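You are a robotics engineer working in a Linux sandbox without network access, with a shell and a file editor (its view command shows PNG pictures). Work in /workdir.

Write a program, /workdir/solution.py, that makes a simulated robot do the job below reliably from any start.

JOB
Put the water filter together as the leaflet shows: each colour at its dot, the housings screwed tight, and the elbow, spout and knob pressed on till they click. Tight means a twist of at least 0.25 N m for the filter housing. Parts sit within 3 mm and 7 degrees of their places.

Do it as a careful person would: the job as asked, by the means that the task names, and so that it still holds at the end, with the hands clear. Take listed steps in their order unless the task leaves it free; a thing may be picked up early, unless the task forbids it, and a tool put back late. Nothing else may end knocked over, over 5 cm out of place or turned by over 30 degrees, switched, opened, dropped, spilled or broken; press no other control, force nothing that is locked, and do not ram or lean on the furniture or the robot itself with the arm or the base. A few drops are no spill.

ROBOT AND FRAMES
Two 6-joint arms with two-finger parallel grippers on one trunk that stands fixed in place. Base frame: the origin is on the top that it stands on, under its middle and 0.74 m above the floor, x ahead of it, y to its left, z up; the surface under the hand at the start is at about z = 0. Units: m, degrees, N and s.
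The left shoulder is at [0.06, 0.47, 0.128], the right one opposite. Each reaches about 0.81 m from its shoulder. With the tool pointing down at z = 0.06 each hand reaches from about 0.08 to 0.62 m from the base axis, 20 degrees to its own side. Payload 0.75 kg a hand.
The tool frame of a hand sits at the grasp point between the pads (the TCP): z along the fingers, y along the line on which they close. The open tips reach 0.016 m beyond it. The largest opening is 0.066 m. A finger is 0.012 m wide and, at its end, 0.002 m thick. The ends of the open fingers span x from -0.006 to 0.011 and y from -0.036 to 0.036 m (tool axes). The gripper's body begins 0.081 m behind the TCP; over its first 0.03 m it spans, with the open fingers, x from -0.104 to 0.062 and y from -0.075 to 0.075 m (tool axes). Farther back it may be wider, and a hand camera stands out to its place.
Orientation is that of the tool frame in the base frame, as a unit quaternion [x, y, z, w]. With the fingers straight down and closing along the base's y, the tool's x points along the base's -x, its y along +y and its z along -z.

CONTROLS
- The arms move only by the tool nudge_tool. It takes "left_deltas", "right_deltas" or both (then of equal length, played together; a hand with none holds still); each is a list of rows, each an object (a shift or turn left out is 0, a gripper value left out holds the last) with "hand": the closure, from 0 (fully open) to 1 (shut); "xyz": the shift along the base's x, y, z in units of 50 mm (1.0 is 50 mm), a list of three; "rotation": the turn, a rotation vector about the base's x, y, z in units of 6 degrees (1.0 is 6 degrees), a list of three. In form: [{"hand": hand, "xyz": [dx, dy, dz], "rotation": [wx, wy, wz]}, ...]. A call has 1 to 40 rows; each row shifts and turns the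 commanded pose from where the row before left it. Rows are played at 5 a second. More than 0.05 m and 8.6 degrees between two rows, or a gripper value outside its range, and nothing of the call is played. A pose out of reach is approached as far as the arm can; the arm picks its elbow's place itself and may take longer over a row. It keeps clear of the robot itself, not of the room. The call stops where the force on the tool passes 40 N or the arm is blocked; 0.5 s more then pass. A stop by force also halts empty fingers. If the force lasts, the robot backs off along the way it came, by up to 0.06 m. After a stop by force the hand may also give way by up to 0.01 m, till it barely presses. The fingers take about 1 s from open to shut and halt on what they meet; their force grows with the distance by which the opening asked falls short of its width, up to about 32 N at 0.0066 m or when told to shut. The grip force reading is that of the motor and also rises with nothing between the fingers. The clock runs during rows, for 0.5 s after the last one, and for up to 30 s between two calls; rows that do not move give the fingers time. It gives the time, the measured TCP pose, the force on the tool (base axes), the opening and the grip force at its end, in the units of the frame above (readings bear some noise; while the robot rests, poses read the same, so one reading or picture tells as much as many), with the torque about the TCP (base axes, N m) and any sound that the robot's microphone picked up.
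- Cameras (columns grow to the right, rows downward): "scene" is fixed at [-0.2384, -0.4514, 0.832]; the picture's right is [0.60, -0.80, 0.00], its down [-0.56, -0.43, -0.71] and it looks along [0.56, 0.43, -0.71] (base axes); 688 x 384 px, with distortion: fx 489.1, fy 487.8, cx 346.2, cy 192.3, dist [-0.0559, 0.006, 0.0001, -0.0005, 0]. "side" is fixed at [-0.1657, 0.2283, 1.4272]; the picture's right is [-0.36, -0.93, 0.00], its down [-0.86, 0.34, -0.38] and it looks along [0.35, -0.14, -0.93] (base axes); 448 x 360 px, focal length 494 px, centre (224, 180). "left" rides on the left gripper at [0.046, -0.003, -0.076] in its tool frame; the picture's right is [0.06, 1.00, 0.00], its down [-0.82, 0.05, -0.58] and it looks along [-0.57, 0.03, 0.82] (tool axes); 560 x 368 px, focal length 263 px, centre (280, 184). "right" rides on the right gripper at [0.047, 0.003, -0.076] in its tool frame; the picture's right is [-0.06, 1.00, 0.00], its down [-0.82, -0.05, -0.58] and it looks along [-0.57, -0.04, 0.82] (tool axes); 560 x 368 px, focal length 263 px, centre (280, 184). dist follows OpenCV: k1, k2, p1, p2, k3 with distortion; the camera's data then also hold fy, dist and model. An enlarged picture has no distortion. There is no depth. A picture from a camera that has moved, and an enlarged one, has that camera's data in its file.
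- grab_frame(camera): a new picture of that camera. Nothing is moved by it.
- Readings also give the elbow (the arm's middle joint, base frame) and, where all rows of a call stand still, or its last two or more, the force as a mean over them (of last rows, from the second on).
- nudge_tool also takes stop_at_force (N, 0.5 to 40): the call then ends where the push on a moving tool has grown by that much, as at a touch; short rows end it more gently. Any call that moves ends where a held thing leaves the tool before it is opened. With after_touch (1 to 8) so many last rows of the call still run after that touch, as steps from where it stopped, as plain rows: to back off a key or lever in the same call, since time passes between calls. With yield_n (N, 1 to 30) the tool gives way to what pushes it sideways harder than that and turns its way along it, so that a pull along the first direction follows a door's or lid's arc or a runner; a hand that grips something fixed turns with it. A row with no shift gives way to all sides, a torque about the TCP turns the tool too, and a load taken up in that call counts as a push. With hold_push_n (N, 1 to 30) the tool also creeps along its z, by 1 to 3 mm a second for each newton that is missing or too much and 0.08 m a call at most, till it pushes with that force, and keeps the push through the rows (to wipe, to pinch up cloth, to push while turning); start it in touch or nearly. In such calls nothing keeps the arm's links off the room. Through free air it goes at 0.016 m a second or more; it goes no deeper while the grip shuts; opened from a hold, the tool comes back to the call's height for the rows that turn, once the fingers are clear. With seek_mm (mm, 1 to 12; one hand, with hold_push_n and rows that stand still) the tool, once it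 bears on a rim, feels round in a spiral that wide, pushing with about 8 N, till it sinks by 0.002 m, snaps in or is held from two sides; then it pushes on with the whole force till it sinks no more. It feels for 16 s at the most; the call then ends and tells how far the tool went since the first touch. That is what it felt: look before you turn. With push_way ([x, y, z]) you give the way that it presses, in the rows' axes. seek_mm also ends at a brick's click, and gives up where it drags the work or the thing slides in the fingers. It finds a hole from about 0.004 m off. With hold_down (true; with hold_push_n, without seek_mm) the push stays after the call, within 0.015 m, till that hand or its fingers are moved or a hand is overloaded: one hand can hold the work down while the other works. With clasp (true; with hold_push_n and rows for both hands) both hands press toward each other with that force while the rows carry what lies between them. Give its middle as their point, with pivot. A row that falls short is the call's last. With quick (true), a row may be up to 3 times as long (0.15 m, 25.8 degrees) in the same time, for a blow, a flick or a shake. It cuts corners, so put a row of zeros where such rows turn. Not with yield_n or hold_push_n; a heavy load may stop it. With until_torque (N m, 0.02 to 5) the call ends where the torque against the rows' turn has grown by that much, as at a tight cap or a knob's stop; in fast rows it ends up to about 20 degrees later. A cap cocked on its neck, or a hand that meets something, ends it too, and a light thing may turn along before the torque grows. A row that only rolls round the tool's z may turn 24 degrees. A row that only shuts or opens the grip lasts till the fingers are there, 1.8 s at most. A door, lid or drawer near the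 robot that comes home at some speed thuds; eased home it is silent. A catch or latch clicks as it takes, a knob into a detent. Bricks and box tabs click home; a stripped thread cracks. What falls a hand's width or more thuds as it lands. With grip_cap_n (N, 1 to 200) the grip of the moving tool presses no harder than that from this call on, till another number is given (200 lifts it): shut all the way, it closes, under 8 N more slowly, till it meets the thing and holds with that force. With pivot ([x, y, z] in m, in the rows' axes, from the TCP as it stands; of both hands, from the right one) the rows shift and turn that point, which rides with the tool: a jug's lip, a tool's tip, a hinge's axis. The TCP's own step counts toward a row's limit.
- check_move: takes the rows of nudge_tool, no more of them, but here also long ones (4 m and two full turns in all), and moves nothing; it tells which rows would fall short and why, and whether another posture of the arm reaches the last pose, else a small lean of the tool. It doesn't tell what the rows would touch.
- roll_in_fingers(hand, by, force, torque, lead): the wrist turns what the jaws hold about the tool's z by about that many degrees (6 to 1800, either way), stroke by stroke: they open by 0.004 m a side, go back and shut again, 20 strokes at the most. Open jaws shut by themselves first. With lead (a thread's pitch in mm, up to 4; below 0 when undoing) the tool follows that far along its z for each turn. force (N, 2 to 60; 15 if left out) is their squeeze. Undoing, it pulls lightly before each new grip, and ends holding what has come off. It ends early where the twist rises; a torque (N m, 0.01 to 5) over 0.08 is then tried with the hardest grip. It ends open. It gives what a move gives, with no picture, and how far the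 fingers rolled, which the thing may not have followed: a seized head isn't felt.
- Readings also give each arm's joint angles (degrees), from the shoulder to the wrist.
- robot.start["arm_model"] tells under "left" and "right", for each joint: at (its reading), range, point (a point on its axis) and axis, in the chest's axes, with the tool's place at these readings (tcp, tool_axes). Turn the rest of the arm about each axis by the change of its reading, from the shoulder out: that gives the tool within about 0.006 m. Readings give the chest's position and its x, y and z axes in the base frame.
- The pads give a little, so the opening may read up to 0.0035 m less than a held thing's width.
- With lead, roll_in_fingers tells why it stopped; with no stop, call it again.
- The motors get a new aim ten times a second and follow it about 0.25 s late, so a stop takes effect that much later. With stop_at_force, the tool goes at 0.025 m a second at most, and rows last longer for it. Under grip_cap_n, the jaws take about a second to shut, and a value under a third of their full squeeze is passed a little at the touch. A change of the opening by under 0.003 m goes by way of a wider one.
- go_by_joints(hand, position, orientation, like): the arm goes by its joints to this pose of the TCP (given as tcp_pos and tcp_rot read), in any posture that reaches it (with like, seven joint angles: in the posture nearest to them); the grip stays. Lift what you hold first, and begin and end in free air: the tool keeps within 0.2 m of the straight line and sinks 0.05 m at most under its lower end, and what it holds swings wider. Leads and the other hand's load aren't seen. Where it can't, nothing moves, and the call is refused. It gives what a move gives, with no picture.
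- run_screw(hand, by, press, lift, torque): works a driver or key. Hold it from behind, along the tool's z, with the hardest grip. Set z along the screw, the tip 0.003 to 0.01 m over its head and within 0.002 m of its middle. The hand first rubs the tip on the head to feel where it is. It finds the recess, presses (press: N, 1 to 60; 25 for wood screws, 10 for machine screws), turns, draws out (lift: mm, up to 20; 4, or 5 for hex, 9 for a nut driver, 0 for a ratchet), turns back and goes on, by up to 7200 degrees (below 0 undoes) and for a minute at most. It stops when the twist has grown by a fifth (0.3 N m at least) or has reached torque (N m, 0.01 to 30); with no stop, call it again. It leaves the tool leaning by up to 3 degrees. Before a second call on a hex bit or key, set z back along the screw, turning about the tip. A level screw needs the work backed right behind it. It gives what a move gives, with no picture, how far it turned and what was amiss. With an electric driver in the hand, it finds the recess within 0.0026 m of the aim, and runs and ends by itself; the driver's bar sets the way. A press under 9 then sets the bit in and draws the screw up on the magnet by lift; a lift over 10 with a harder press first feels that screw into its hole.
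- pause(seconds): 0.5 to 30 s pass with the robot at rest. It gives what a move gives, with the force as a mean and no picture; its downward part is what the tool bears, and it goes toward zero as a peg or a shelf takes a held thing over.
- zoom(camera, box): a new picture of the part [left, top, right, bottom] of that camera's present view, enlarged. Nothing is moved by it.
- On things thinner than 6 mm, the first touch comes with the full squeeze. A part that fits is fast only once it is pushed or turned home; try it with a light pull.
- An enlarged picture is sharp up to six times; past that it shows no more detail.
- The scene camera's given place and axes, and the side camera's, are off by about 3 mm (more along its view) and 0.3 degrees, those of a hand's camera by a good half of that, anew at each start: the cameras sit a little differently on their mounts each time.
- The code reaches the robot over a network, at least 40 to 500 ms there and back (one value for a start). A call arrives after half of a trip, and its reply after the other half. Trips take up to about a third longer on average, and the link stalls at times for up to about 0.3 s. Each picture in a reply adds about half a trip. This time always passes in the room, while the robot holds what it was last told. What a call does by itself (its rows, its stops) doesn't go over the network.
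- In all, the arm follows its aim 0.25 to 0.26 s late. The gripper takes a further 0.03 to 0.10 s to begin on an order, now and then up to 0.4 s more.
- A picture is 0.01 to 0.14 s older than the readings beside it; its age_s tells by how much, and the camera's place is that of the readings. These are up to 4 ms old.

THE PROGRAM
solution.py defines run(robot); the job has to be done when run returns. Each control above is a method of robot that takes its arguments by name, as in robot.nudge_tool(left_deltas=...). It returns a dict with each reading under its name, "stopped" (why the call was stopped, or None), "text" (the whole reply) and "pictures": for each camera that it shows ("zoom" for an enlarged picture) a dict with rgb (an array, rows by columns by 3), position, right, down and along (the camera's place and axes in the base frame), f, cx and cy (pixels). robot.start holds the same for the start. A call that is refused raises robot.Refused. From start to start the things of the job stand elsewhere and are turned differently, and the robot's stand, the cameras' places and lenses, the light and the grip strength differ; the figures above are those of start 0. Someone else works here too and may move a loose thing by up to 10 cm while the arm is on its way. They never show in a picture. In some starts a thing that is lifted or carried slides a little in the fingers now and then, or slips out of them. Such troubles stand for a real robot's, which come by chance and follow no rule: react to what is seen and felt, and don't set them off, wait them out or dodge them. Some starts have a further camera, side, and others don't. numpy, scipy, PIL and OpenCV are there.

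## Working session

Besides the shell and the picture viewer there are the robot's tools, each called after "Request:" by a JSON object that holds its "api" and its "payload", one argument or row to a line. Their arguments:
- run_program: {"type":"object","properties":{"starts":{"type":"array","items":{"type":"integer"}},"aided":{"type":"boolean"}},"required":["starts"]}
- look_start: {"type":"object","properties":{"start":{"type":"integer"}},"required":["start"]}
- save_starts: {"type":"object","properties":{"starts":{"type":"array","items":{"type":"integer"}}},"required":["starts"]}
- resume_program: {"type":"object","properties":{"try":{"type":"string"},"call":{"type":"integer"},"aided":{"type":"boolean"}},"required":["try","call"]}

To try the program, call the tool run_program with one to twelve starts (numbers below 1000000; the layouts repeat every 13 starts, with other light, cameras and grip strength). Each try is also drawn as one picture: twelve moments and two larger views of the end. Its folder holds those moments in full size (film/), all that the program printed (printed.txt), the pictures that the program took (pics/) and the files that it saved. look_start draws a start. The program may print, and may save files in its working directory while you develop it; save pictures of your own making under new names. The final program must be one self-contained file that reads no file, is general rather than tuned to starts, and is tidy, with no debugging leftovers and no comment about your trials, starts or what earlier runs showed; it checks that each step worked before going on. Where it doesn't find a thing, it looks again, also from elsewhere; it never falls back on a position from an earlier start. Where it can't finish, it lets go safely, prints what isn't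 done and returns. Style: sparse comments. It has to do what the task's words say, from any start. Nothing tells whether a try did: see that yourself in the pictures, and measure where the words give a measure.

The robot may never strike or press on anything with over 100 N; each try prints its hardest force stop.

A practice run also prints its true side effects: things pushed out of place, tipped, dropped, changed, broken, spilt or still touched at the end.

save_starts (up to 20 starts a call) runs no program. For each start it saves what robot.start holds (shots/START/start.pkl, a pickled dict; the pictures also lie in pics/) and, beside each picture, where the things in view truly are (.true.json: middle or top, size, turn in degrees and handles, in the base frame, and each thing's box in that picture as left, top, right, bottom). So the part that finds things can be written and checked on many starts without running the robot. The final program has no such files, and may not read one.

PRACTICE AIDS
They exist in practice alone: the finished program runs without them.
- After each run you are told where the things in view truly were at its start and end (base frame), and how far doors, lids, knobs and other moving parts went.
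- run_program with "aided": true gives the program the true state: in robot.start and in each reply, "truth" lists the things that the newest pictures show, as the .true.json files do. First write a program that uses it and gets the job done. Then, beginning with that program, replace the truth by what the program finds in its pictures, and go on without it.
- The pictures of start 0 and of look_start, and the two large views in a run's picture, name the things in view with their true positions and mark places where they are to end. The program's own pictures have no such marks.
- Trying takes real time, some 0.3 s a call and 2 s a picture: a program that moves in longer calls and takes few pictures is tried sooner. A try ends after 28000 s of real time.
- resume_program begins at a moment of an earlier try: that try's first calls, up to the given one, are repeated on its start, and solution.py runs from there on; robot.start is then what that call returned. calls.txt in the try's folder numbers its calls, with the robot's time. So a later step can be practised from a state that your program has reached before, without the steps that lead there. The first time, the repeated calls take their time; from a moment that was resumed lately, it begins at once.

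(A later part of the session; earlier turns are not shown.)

```bash
cd /workdir; ls; cat solution.py; wc -l dev/src/*.py
```

```text
dev
pics
runs
shots
sol_steps.py
solution.py
start0
import sys; sys.path.insert(0,'/workdir/dev')
from sol import *
import harness
@harness.logged
def run(robot):
    rig=harness.restore('025_start1/step3',robot)
    for k,step in list(enumerate(STEPS))[4:6]:
        for s in step: rig.fill(s)
        harness.checkpoint(rig,f'step{k}')
    return robot.clock
  103 dev/src/a_geom.py
  200 dev/src/b_shapes.py
  134 dev/src/c_kin.py
  264 dev/src/d_view.py
  219 dev/src/e_arm.py
  158 dev/src/f_rig.py
   61 dev/src/g_find.py
  154 dev/src/g_parts.py
  110 dev/src/h_survey.py
  185 dev/src/i_plan.py
  281 dev/src/j_work.py
 1869 total
```

```bash
cd /workdir/dev; cat src/j_work.py
```

```text
# ---------------------------------------------------------------- the job

class Seat:
    """A part's place on the base (mm, degrees); it meets its guide at entry above that, and is free of all at rise."""

    def __init__(self, kind, x, y, z, entry, rise=0, yaw=0):
        self.kind, self.place = kind, pose(rot_z(yaw * DEG), np.array([x, y, z]) * MM)
        self.entry, self.rise = entry * MM, (max(entry, rise) + 9) * MM


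TIGHT = 0.38  # N m as read, of which the wrist's own friction makes up about 0.1
PRESSED = ('elbow', 'spout', 'knob')
CARTRIDGES = {-85: 'sediment cartridge', 0: 'carbon cartridge', 85: 'mineral cartridge'}
STEPS = [[Seat('seal', x, 31, 27, 12.5, 35) for x in CARTRIDGES],
         [Seat('washer', x, 31, 39.5, 22.5) for x in CARTRIDGES],
         [Seat(kind, x, 31, 45, 17) for x, kind in CARTRIDGES.items()],
         [Seat('cap', x, 31, 100, 7) for x in CARTRIDGES],
         [Seat('housing', x, 31, 31, 81) for x in (0, -85, 85)],
         [Seat('flow limiter', -100, -42, 32.5, 10), Seat('check valve', 100, -42, 32.5, 10)],
         [Seat('elbow', -100, -42, 27, 15.2, 24, 180), Seat('spout', 100, -42, 27, 15.2, 24)],
         [Seat('knob', 0, -42, 27, 13)]]


class Handling(Survey):
    def close_up(self, arm, part):
        """A picture from the hand and an enlargement of the part in it."""
        wide = self.picture(arm.side)
        return wide, self.enlarged(wide, part.centre, 0.008 + 1.1 * part.shape.reach)

    def sight_part(self, arm, part, reach):
        """Refines a loose part's pose from where the hand is."""
        wide, close = self.close_up(arm, part)
        before, others = part.T, self.things(part)
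        edges = Edges(wide, part, others)
        if reach > 0.005 and len(edges) > 12:
            spot = wide.project(part.centre)[0] + edges.best_shift(reach)[0]
            part.T = moved(part.T, wide.on_level(spot, part.centre[2]) - part.centre)
        tilt = 0.02 if part.axis[2] > 0.998 else 0.1
        spread, anchor = [0.008, 0.008, 0.002, tilt, tilt, 0.2], part.T
        fit(part, [wide], others, 0.005, spread, anchor)
        fit(part, [close], others, 0.002, spread, anchor)
        part.T = aligned(part.shape, part.T, before)
        self.note('sight', part.kind, part.score, (part.T[:3, 3] - before[:3, 3]) * 1e3, 'z', part.T[2, 3] * 1e3, 'tilt', angle_between(part.axis, UP) / DEG, view=close, thing=part) #D
        if part.score < 0.8 * part.shape.least:
            part.T = before
            raise Trouble(f'the {part.kind} is not where it was')

    def sight_upright(self, arm, part):
        """Follows a part that stands upright between the open fingers."""
        view, before = self.picture(arm.side), part.T
        fit(part, [view], self.things(part), 0.004, [0.003, 0.003, 0.001, 0.003, 0.003, 0.01])
        self.note('upright', part.score, (part.T[:3, 3] - before[:3, 3]) * 1e3, view=view, thing=part) #D
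        if part.score < 0.7 * part.shape.least:
            raise Trouble(f'the {part.kind} is not where it was')

    def sight_held(self, arm, view):
        """Measures how the part sits in the fingers."""
        part, tool = arm.held, self.calibration.tool(arm.side, view.q)
        part.T = anchor = tool @ arm.grasp
        axes = np.c_[unit(np.cross(tool[:3, 1], part.axis)), tool[:3, 1], part.axis]
        spread = [0.004, 0.001, 0.004, 1.5 * DEG, 8 * DEG, 8 * DEG]
        for reach in (0.004, 0.0015):
            fit(part, [view], self.things(part), reach, spread, anchor, axes)
        self.note('held', part.kind, part.score, axes.T @ (part.centre - apply(anchor, part.shape.middle)) * 1e3, axes.T @ rot_vector(part.T[:3, :3] @ anchor[:3, :3].T) / DEG, view=view, thing=part) #D
        arm.grasp = inv(tool) @ part.T

    def local_base(self, view):
        """The base's pose as this one picture shows it, so that the arm's own errors cancel."""
        for spread, reach in ((0.7 * MM, 0.005), (0.01, 0.02)):
            self.calibration.loosen_base(spread)
            if self.sight_base(view, reach):
                break
        else:
            raise Trouble('the base is not where it was')
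        base = self.base.at(self.base.T)
        fit(base, [view], self.things(self.base), 0.003, np.r_[[0.002] * 3, [0.2 * DEG] * 2, 0.4 * DEG])
        self.note('base', base.score, self.calibration.surprise, (base.T[:3, 3] - self.base.T[:3, 3]) * 1e3, self.calibration.x[44:47], view=view, thing=base) #D
        return base

    def pick(self, arm, part, take):
        grip = inv(part.T) @ take
        back = stand_off(part, take)
        self.park(self.other(arm))
        arm.grip(opening(part.shape))
        self.travel(arm, arm.solve(backed(take, back)))
        self.sight_part(arm, part, 0.015)
        near = max(stand_off(part, part.T @ grip) - 0.03, 0.012)
        arm.line(backed(part.T @ grip, near))
        self.sight_part(arm, part, 0.003)
        take = part.T @ grip
        arm.line(moved(take, UP * 4 * MM), 0.008)
        arm.trim(TIP, apply(take, TIP), 1.2 * MM)
        miss = arm.lower(TIP, apply(take, TIP) - UP * MM * (part.shape.height < 0.007), 0.004, steer=False)
        if miss > 4 * MM:
            raise Trouble(f'the fingers do not get down to the {part.kind}')
        before = (arm.T[:3, 3] - take[:3, 3]) * 1e3 #D
        arm.grip(0)
        self.note('grip', miss * 1e3, before, (arm.T[:3, 3] - take[:3, 3]) * 1e3, 'gap', arm.gap * 1e3) #D
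        arm.grasp = inv(arm.T) @ part.T
        arm.grasp[1, 3] -= apply(arm.grasp, (0, 0, inv(arm.grasp)[2, 3]))[1]
        arm.held = part
        arm.line(moved(arm.T, UP * 0.02), 0.008)
        if arm.gap < 2 * part.shape.radius - 0.005:
            raise Trouble(f'the {part.kind} is not in the fingers')

    def carrying(self, arm, T):
        """The tool's pose that has the held part at T."""
        return aligned(arm.held.shape, T, arm.T @ arm.grasp) @ inv(arm.grasp)

    def bring(self, arm, T, rise):
        """Carries the held part to above T, and measures how it sits in the fingers."""
        self.travel(arm, arm.solve(moved(T @ inv(arm.grasp), UP * rise)))
        wide, close = self.close_up(arm, arm.held)
        self.sight_held(arm, close)
        return wide

    def let_go(self, arm):
        part = arm.held
        arm.grip(opening(part.shape))
        arm.held = None
        arm.line(backed(arm.T, stand_off(part, arm.T)), 0.01)

    def enter(self, arm, T, entry):
        """Lowers the held part till its foot is just past the entry of its seat T; True if it went in straight."""
        part, foot = arm.held, apply(arm.grasp, (0, 0, 0))
        goal = self.carrying(arm, moved(T, UP * (entry + 8 * MM)))
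        shift = goal[:3, 3] - arm.T[:3, 3]
        if norm(shift[:2]) > 0.005 or abs(shift[2]) > 0.007 or norm(log_pose(inv(goal) @ arm.T)[3:]) > 2 * DEG:
            arm.line(goal, 0.006)
        gate = T[:3, 3] + UP * (entry + 4.5 * MM)
        arm.lower(foot, gate, 0.004)
        arm.trim(foot, gate)
        left = arm.lower(foot, T[:3, 3] + UP * (entry - 3.5 * MM), 0.004, patience=0.007)
        self.note('enter', left * 1e3, (part.T[:3, 3] - T[:3, 3]) * 1e3, angle_between(part.axis, T[:3, 2]) / DEG, arm.force) #D
        return left < 2 * MM

    def seated(self, arm, part, place):
        """How far the part is from its place on the base: along its axis, sideways, and in tilt."""
        wide, close = self.close_up(arm, part)
        base = self.local_base(wide)
        close.refresh()
        anchor = base.T @ place
        part.T = anchor
        for reach in (0.004, 0.0015):
            fit(part, [close], [base] + self.things(part, self.base), reach, [0.001, 0.001, 0.005, 0.1, 0.1, 0.2], anchor)
        off = log_pose(inv(anchor) @ part.T)
        self.note('seated', part.kind, part.score, off[:3] * 1e3, off[3:] / DEG, view=close, thing=part) #D
        return part.score > 0.7 * part.shape.least and norm(off[:3]) < 3 * MM and norm(off[3:5]) < 5 * DEG


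class Job(Handling):
    def start_in(self, arm, seat, end):
        """Brings the held part to its seat and starts it there; returns the seat's pose as the hand sees it."""
        part = arm.held
        wide, lean, aside = self.bring(arm, end, seat.rise), np.zeros(3), np.zeros(3)
        for _ in range(4):
            T = moved(self.local_base(wide).T @ seat.place, aside)
            entered = self.enter(arm, T, seat.entry)
            before = part.T
            self.sight_held(arm, self.close_up(arm, part)[1])
            tipping = (part.axis - before[:3, 2]) * [1, 1, 0]
            if entered and norm(tipping) < 7 * DEG and part.T[2, 3] - before[2, 3] < 2.5 * MM:
                return T
            lean, aside = lean + tipping, aside - 0.9 * MM * unit(tipping) * (norm(tipping) > 2.5 * DEG)
            arm.line(moved(arm.T, UP * 0.014), 0.006)
            if norm(lean) > 12 * DEG:
                break
            wide, close = self.close_up(arm, part)
            self.sight_held(arm, close)
        raise Trouble(f'the {part.kind} does not go in')

    def screw(self, part):
        """Turns the housing stroke by stroke, till it holds against the fingers."""
        arm, grip, twists = plan_strokes(self, part)
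        self.note('strokes', arm.side, angle_between(grip[:3, 2], -UP) / DEG, (twists[0] - twists[-1]) / DEG) #D

        def tool(twist):
            return pose(rot_z(twist), part.T[:3, 3]) @ grip

        self.park(self.other(arm))
        arm.grip(OPEN)
        middle = len(twists) // 2
        self.travel(arm, arm.solve(backed(tool(twists[middle]), 0.035)))
        self.sight_part(arm, part, 0.004)
        arm.line(tool(twists[middle]), 0.008)
        arm.sweep(map(tool, twists[middle::-1]))
        tight = False
        for _ in range(int(np.ceil(1700 * DEG / (twists[0] - twists[-1])))):
            self.sight_upright(arm, part)
            arm.lower(TIP, apply(tool(twists[0]), TIP) + UP * 3 * MM, 0.005)
            arm.trim(TIP, apply(tool(twists[0]), TIP) - UP * 3 * MM, 1.5 * MM)
            arm.grip(0)
            press = UP * (arm.T[2, 3] - tool(0)[2, 3] - 4 * MM)
            for end in range(0, len(twists) - 1, 4):
                run = twists[end + 1:end + 5]
                arm.sweep((moved(tool(twist), press) for twist in run), free=False)
                self.note('  turn', arm.twist, arm.force, (apply(arm.T, TIP) - apply(tool(run[-1]), TIP)) * 1e3, self.robot.last['right_grip_force'], self.robot.last.get('heard', '')) #D
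                tight = arm.twist > TIGHT
                if tight:
                    break
            arm.grip(OPEN)
            if tight:
                break
            arm.sweep(map(tool, twists[::-1]))
        at = twists.index(run[-1]) if tight else 0
        arm.sweep(map(tool, np.linspace(twists[at], twists[middle], 7)))
        arm.line(backed(arm.T, 0.04), 0.01)
        return arm, tight

    def install(self, arm, part, seat, end):
        T = self.start_in(arm, seat, end)
        if part.kind == 'housing':
            self.enter(arm, T, 9 * MM)
        elif part.kind != 'washer':
            left = arm.lower(apply(arm.grasp, (0, 0, 0)), T[:3, 3] - UP * 1.5 * MM, 0.005, steer=False)
            self.note('down', left * 1e3 - 1.5, arm.force) #D
        if part.kind in PRESSED:
            self.sounds = ''
            left = arm.lower(apply(arm.grasp, (0, 0, 0)), T[:3, 3] - UP * 4 * MM, 0.004, steer=False, patience=0.012)
            self.note('pressed', left * 1e3 - 4, arm.force, self.sounds) #D
        self.let_go(arm)
        if part.kind == 'housing':
            if not self.seated(arm, part, moved(seat.place, UP * 5.5 * MM)):
                raise Trouble('the housing does not sit on its thread')
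            arm, tight = self.screw(part)
            if not tight:
                raise Trouble('the housing does not get tight')
        if not self.seated(arm, part, seat.place):
            raise Trouble(f'the {part.kind} is not in its seat')

    def recover(self, arm, part):
        """Lets go safely, and finds the part again."""
        if arm.held and arm.gap > 2 * part.shape.radius - 0.005:
            return self.put_aside(arm)
        arm.held = None
        arm.grip(OPEN)
        self.parts.remove(part)
        self.search(part.centre)

    def set_down(self, arm, T):
        self.bring(arm, T, 0.02)
        arm.line(self.carrying(arm, moved(T, UP * 6 * MM)), 0.006)
        arm.lower(apply(arm.grasp, (0, 0, 0)), T[:3, 3] - UP * MM, 0.004, steer=False, patience=0.006)
        self.let_go(arm)

    def put_aside(self, arm):
        part = arm.held
        self.lift_clear(arm)
        sites = [Site(self, part, pose(None, spot)) for spot in spare_spots(self, part, (part.centre, SHOULDER[arm.side]), 7)]
        _, put = min((site.cost(arm, inv(arm.grasp), TWISTS) for site in sites), key=lambda option: option[0])
        if put is None:
            raise Trouble(f'there is no room to put the {part.kind} down')
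        self.set_down(arm, put @ arm.grasp)

    def fill(self, seat):
        """Puts a part in that seat."""
        kind, place = seat.kind, seat.place
        for attempt in range(8):
            moves = [(plan(self, t, self.base.T @ place, seat.rise), t) for t in self.parts if t.kind == kind]
            move, part = min(moves, key=lambda m: m[0].cost)
            if move.arm is None:
                raise Trouble(f'no grip on the {kind} is within reach')
            self.note('PLAN', kind, place[:2, 3] * 1e3, move.arm.side, move.final, move.cost, angle_between(move.take[:3, 2], -UP) / DEG, angle_between(move.put[:3, 2], -UP) / DEG) #D
            part.T = move.start.part.T
            end = move.put @ inv(move.take) @ part.T
            try:
                self.pick(move.arm, part, move.take)
                if not move.final:
                    self.set_down(move.arm, end)
                    continue
                self.install(move.arm, part, seat, end)
            except Trouble as trouble:
                self.note('TROUBLE', trouble) #D
                self.recover(move.arm, part)
                continue
            self.parts.remove(part)
            self.done.append(kind)
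            self.base.shape = self.base.shape.joined(part.shape, place)
            return
        raise Trouble(f'the {kind} could not be set in its place')
```

Request:
{"api": "resume_program", "payload": {
  "try": "025_start1",
  "call": 545
}}

```text
start 1: the program ran to its end; ended at 1284 s after 765 calls; force stops 0; side effects: none; picture: runs/033_start1/film.png
truly, at the start (base frame, m): filter base middle [0.405, 0.015, 0.043], turned -90.0 degrees; housing seal middle [0.157, 0.114, 0.003], turned 165.0 degrees; cartridge washer middle [0.493, 0.211, 0.015], turned 81.0 degrees; sediment cartridge middle [0.502, 0.307, 0.043], turned -86.0 degrees; cartridge cap middle [0.122, -0.162, 0.006], turned 111.0 degrees; housing seal middle [0.261, 0.208, 0.015], turned -63.0 degrees; cartridge washer middle [0.416, 0.292, 0.015], turned -12.0 degrees; carbon cartridge middle [0.43, 0.396, 0.043], turned -85.0 degrees; cartridge cap middle [0.346, -0.473, 0.006], turned 174.0 degrees; housing seal middle [0.274, 0.11, 0.015], turned -153.0 degrees; cartridge washer middle [0.102, 0.226, 0.003], turned 176.0 degrees; mineral cartridge middle [0.17, 0.209, 0.031], turned -23.0 degrees; cartridge cap middle [0.529, -0.349, 0.013], turned 129.0 degrees; flow limiter middle [0.202, -0.027, 0.009], turned -26.0 degrees; check valve middle [0.235, -0.239, 0.021], turned -54.0 degrees; filter housing middle [0.45, -0.175, 0.057], turned -90.0 degrees
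truly, at the end (base frame, m): filter base middle [0.422, 0.017, 0.043], turned -99.0 degrees; housing seal middle [0.438, -0.071, 0.041], turned 37.0 degrees; sediment cartridge middle [0.466, 0.096, 0.088], turned -117.0 degrees; cartridge cap middle [0.465, 0.097, 0.118], turned 169.0 degrees; housing seal middle [0.466, 0.097, 0.04], turned -70.0 degrees; carbon cartridge middle [0.452, 0.013, 0.088], turned -130.0 degrees; cartridge cap middle [0.438, -0.071, 0.118], turned -142.0 degrees; housing seal middle [0.452, 0.013, 0.04], turned -161.0 degrees; cartridge washer middle [0.438, -0.071, 0.054], turned -166.0 degrees; mineral cartridge middle [0.438, -0.071, 0.088], turned -79.0 degrees; cartridge cap middle [0.451, 0.013, 0.118], turned 175.0 degrees; flow limiter middle [0.202, -0.027, 0.009], turned -26.0 degrees; check valve middle [0.235, -0.239, 0.021], turned -54.0 degrees; filter housing middle [0.452, 0.012, 0.087], turned -112.0 degrees; filter housing middle [0.434, 0.187, 0.053], turned 12.0 degrees; filter housing middle [0.466, 0.096, 0.087], turned -25.0 degrees
Traceback (most recent call last):
  File "/workdir/dev/harness.py", line 39, in run
    try: res=main(Rec(robot))
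             ~~~~^^^^^^^^^^^^
  File "solution.py", line 8, in run
    for s in step: rig.fill(s)
                   ~~~~~~~~^^^
  File "/workdir/dev/sol.py", line 1868, in fill
    raise Trouble(f'the {kind} could not be set in its place')
sol.Trouble: the housing could not be set in its place
 cpu 42
```

```bash
cd /workdir/dev; cat src/a_geom.py src/b_shapes.py
```

```text
"""Assembles the water filter: finds each part, fits a model to its edges, and sets it in its place."""
import contextlib
import itertools

import cv2
import numpy as np
from scipy.spatial.transform import Rotation

cv2.setNumThreads(1)

MM = 1e-3
DEG = np.pi / 180
UP = np.array([0.0, 0.0, 1.0])
norm = np.linalg.norm


class Trouble(Exception):
    """A step did not go as it should."""


# ---------------------------------------------------------------- geometry

def pose(R=None, p=(0, 0, 0)):
    T = np.eye(4)
    T[:3, 3] = p
    if R is not None:
        T[:3, :3] = R
    return T


def inv(T):
    return pose(T[:3, :3].T, -T[:3, :3].T @ T[:3, 3])


def apply(T, points):
    return np.asarray(points) @ T[:3, :3].T + T[:3, 3]


def moved(T, shift):
    return pose(T[:3, :3], T[:3, 3] + shift)


def rot(vector):
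    return cv2.Rodrigues(np.asarray(vector, float))[0]


def rot_y(angle):
    c, s = np.cos(angle), np.sin(angle)
    return np.array([[c, 0, s], [0, 1, 0], [-s, 0, c]])


def rot_z(angle):
    c, s = np.cos(angle), np.sin(angle)
    return np.array([[c, -s, 0], [s, c, 0], [0, 0, 1]])


def rot_vector(R):
    return Rotation.from_matrix(R).as_rotvec()


def exp_pose(x):
    return pose(rot(x[3:]), x[:3])


def log_pose(T):
    return np.r_[T[:3, 3], rot_vector(T[:3, :3])]


def unit(v):
    return v / (norm(v, axis=-1, keepdims=True) + 1e-12)


def angle_between(a, b):
    return np.arccos(np.clip(unit(a) @ unit(b), -1, 1))


def heading(v):
    return np.arctan2(v[1], v[0])


def wrap(angle):
    return (angle + np.pi) % (2 * np.pi) - np.pi


def tipped(azimuth, tilt):
    """Rotation that leans z, and with it x, by tilt toward the azimuth."""
    return rot_z(azimuth) @ rot_y(tilt)


def downward(azimuth, pitch):
    """Tool orientation: fingers down, leaning by pitch toward the azimuth of the tool's -x."""
    return rot_z(azimuth) @ rot_y(np.pi - pitch)


def circle(count):
    a = np.linspace(0, 2 * np.pi, count, endpoint=False)
    return np.c_[np.cos(a), np.sin(a), 0 * a]


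def along(a, b, count):
    return a + np.outer((np.arange(count) + 0.5) / count, np.subtract(b, a))


# ---------------------------------------------------------------- models

ANY = (np.nan,) * 3
TABLE, WOOD, PLATE, GREY = (120, 120, 122), (128, 99, 70), (184, 181, 174), (112, 112, 113)
BLACK, WHITE, BLUE, NAVY, RED = (36, 35, 34), (200, 195, 184), (42, 84, 150), (52, 74, 118), (142, 42, 32)
YELLOW, GREEN, ORANGE, BRASS = (182, 151, 37), (55, 133, 56), (183, 94, 31), (150, 112, 36)


class Shape:
    """Upright cones (x, y, z0, z1, r0, r1, bore, colour), a box and a bent tube; given in mm.
    A fit that scores under least is not this shape."""

    def __init__(self, cones=(), box=None, tube=None, colour=ANY, least=0.45):
        self.given = list(cones), box, list(tube or ())
        self.colour, self.least = np.array(colour, float), least
        self.cones = np.array([c[:7] for c in cones], float).reshape(-1, 7) * MM
        self.tints = np.array([c[7] if len(c) > 7 else colour for c in cones], float).reshape(-1, 3)
        self.box = None if box is None else np.array(box) * MM
        self.tube = np.zeros((0, 4)) if tube is None else np.array(tube) * MM
        hull = [[x, y, z] + r * circle(16) for x, y, z0, z1, r0, r1, _ in self.cones for z, r in ((z0, r0), (z1, r1))]
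        hull += [self.tube[:, :3] + np.outer(self.tube[:, 3], d) for d in np.r_[np.eye(3), -np.eye(3)]]
        if box is not None:
            hull.append(np.array(list(itertools.product((-1, 1), (-1, 1), (0, 1)))) * self.box)
        self.hull = np.vstack(hull)
        self.height = self.cones[:, 3].max() if box is None else self.box[2]
        self.radius = self.cones[:, 4:6].max() if box is None else norm(self.box[:2])
        self.middle = np.array([0, 0, self.height / 2])
        self.reach = norm(self.hull - self.middle, axis=1).max()

    def joined(self, part, T):
        """This shape with an upright part at T; what the part encloses is left out."""
        cones, box, tube = self.given
        x, y, z = T[:3, 3] / MM
        cones = [c for c in cones if np.hypot(c[0] - x, c[1] - y) > 1 or c[2] < z - 0.1 or c[3] > z + part.height / MM
                 or c[4] < part.cones[0, 6] / MM or c[4] > part.radius / MM]
        cones += [(x, y, z + c[2], z + c[3], *c[4:7], tint) for c, tint in zip(part.given[0], part.tints)]
        return Shape(cones, box, tube + (placed(T, part.tube) / MM).tolist() or None, self.colour)

    def cast(self, origin, rays, up):
        """Depth and shaded colour of the first surface along each ray."""
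        depth, colour = np.full(len(rays), np.inf), np.zeros((len(rays), 3))
        rows = np.arange(len(rays))

        def take(t, rise, tints):
            i = t.argmin(1)
            near = t[rows, i] < depth
            depth[near] = t[rows, i][near]
            colour[near] = (tints[i] * (0.64 + 0.36 * rise[rows, i])[:, None])[near]

        with np.errstate(all='ignore'):
            if len(self.cones):
                x, y, z0, z1, r0, r1, bore = self.cones.T
                ox, oy, (dx, dy, dz) = origin[0] - x, origin[1] - y, rays.T[:, :, None]
                flat, cross, off = dx * dx + dy * dy, ox * dx + oy * dy, ox * ox + oy * oy
                slope = (r1 - r0) / (z1 - z0)
                r = r0 + slope * (origin[2] - z0)
                a, b = flat - (slope * dz) ** 2, cross - r * slope * dz
                t = (-b - np.sqrt(b * b - a * (off - r * r))) / a
                z = origin[2] + t * dz
                rise = ((ox + t * dx) * up[0] + (oy + t * dy) * up[1]) / r0 - slope * up[2]
                take(np.where((z > z0) & (z < z1) & (t > 0), t, np.inf), rise / np.hypot(1, slope), self.tints)
                above = origin[2] > z1
                t = (np.where(above, z1, z0) - origin[2]) / dz
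                spot = np.hypot(ox + t * dx, oy + t * dy)
                hit = (spot < np.where(above, r1, r0)) & (t > 0)
                inner = (-cross + np.sqrt(cross * cross - flat * (off - bore * bore))) / flat
                z = origin[2] + inner * dz
                t = np.where(spot < bore, np.where((z > z0) & (z < z1), inner, np.inf), t)
                take(np.where(hit, t, np.inf), np.where(spot < bore, -0.8, np.where(above, up[2], -up[2])), self.tints)
            if len(self.tube):
                centres, r = self.tube[:, :3] - origin, self.tube[:, 3]
                a, b = (rays * rays).sum(1)[:, None], rays @ centres.T
                t = (b - np.sqrt(b * b - a * ((centres * centres).sum(1) - r * r))) / a
                take(np.where(t > 0, t, np.inf), 0 * b + 0.2, np.tile(self.colour if self.box is None else ANY, (len(r), 1)))
            if self.box is not None:
                low, high = (self.box * [-1, -1, 0] - origin) / rays, (self.box - origin) / rays
                enter = np.minimum(low, high)
                t = enter.max(1)
                t = np.where((t > 0) & (t < np.maximum(low, high).min(1)), t, np.inf)
                take(t[:, None], 1.0 * (enter.argmax(1) == 2)[:, None], self.colour[None])
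        return depth, colour

    def outline(self, origin):
        """Points and tangents of all lines that may show as edges from the origin."""
        points, tangents, rims = [], [], set()

        def line(a, b, count):
            points.append(along(a, b, count))
            tangents.append(np.tile(unit(b - a), (count, 1)))

        ring = circle(24 if self.box is not None else 36)
        for x, y, z0, z1, r0, r1, bore in self.cones:
            rims |= {(x, y, z1, r1), (x, y, z1, bore)}
            if z1 - z0 > 0.5 * MM:
                rims |= {(x, y, z0, r0), (x, y, z0, bore)}
            if z1 - z0 > 3 * MM:
                to = origin - [x, y, z0]
                spread = np.arccos(np.clip((r0 + (r1 - r0) * to[2] / (z1 - z0)) / norm(to[:2]), -1, 1))
                for a in (heading(to) + spread, heading(to) - spread):
                    out = rot_z(a)[:, 0]
                    line([x, y, z0] + r0 * out, [x, y, z1] + r1 * out, int(np.clip((z1 - z0) / r0 * 5, 1, 14)))
        for x, y, z, r in sorted(rims):
            if r > 0:
                points.append([x, y, z] + r * ring)
                tangents.append(ring[:, [1, 0, 2]] * [-1, 1, 0])
        if len(self.tube):
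            way = unit(np.gradient(self.tube[:, :3], axis=0))
            out = unit(np.cross(way, self.tube[:, :3] - origin)) * self.tube[:, 3:]
            points += [self.tube[:, :3] + out, self.tube[:, :3] - out]
            tangents += [way, way]
        if self.box is not None:
            corners = self.box * [[1, 1, 1], [-1, 1, 1], [-1, -1, 1], [1, -1, 1]]
            for a, b in zip(corners, np.roll(corners, 1, 0)):
                for drop in (0, self.box[2]) if not len(self.cones) else (0,):
                    line(a + 0.04 * (b - a) - drop * UP, b + 0.04 * (a - b) - drop * UP, int(20 * norm(b - a) / self.box[:2].sum()))
        return np.vstack(points), np.vstack(tangents)


BOSSES = [np.array([x, 31.0, 27.0]) * MM for x in (-85, 0, 85)]
DOTS = [(GREEN, -72, -42, 5.6), (ORANGE, 72, -42, 5.6), (BLUE, 85, -10, 6.8), ((45, 45, 45), 0, -10, 6.8)]


def base_shape():
    cones = [(x, y, 27, 27.2, r, r, 0, colour) for colour, x, y, r in DOTS] + [(0, -42, 27, 39.7, 4.7, 4.7, 0, BRASS)]
    for x in (-85, 0, 85):
        cones += [(x, 31, 27, 38, 22.5, 22.5, 0, GREY), (x, 31, 38, 39.5, 22.5, 21, 0, GREY),
                  (x, 31, 39.5, 60.8, 5.85, 5.85, 0, GREY), (x, 31, 60.8, 62, 5.85, 4.65, 0, GREY)]
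    cones += [(x, -42, 27, 42.2, 11.7, 11.3, 7.4, GREY) for x in (-100, 100)]
    return Shape(cones, box=(134.1, 69.2, 27), colour=PLATE)


def drum(radius, z0, z1, bore=0, low=0, high=0):
    """A cylinder whose lower and upper edges may be chamfered, as are then those of its bore."""
    profile = [(z0, radius - low), (z0 + low, radius), (z1 - high, radius), (z1, radius - high)]
    return [(0, 0, a, b, ra, rb, bore and bore + abs(ra - rb)) for (a, ra), (b, rb) in zip(profile, profile[1:]) if b > a]


def spout_neck():
    arc = [(24 - 24 * np.cos(a), 0, 87 + 24 * np.sin(a), 4) for a in np.linspace(0, np.pi, 24)]
    return [(0, 0, z, 4) for z in np.linspace(41, 84, 15)] + arc + [(48, 0, z, 4) for z in (84, 81, 78)]


BASE = base_shape()
BOARD = Shape(box=(150, 400, 12), colour=WOOD)
LEAFLET = Shape(box=(148.5, 209, 2), colour=(200, 197, 190))
SHAPES = {
    'seal': Shape(drum(27.5, 0, 5, 23.1, 0.9, 0.9), colour=BLACK, least=0.32),
    'washer': Shape(drum(15, 0, 6, 6.4, 1, 1), colour=RED, least=0.28),
    'sediment cartridge': Shape(drum(18, 0, 61.8, 6.5), colour=WHITE),
    'carbon cartridge': Shape(drum(18, 0, 61.8, 6.5), colour=BLACK),
    'mineral cartridge': Shape(drum(18, 0, 61.8, 6.5), colour=BLUE, least=0.33),
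    'cap': Shape(drum(21.9, 0, 12, 0, 0.8, 0.8), colour=YELLOW, least=0.33),
    'housing': Shape(drum(27, 0, 11.7) + [(0, 0, 11.7, 70.5, 27, 27, 0, ANY)] + drum(27, 70.5, 89, high=2), colour=NAVY),
    'flow limiter': Shape(drum(7, 0, 17.8, 2.5), colour=GREEN, least=0.28),
    'check valve': Shape(drum(7, 0, 17.8, 2.5), colour=ORANGE, least=0.28),
    'elbow': Shape(drum(16.5, 0, 38, high=3), tube=[(x, 0, 32, 5) for x in np.linspace(18, 35, 8)], colour=WHITE),
    'spout': Shape(drum(16.5, 0, 38, high=3), tube=spout_neck(), least=0.52),
    'knob': Shape(drum(14, 0, 20, high=2), colour=BLACK),
}


class Thing:
    def __init__(self, kind, T):
        self.kind, self.T = kind, T
        self.shape = {'base': BASE, 'board': BOARD, 'leaflet': LEAFLET}.get(kind) or SHAPES[kind]
        self.score = 0.0

    def at(self, T):
        twin = Thing(self.kind, T)
        twin.shape = self.shape
        return twin

    @property
    def centre(self):
        return apply(self.T, self.shape.middle)

    @property
    def axis(self):
        return self.T[:3, 2]

    def cast(self, origin, rays):
        return self.shape.cast(apply(inv(self.T), origin), rays @ self.T[:3, :3], self.T[2, :3])


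def cast(things, origin, rays):
    """Depth, colour and the index of the thing that each ray meets first (-1: none)."""
    depth, colour, which = np.full(len(rays), np.inf), np.full((len(rays), 3), np.nan), np.full(len(rays), -1)
    ways = unit(rays)
    for i, thing in enumerate(things):
        to = thing.centre - origin
        near = np.flatnonzero(to @ to - np.maximum(ways @ to, 0) ** 2 < thing.shape.reach ** 2)
        if len(near):
            t, c = thing.cast(origin, rays[near])
            first = t < depth[near]
            depth[near[first]], colour[near[first]], which[near[first]] = t[first], c[first], i
    table = (which < 0) & (rays[:, 2] < -1e-3)
    depth[table], colour[table] = -origin[2] / rays[table, 2], TABLE
    return depth, colour, which
```

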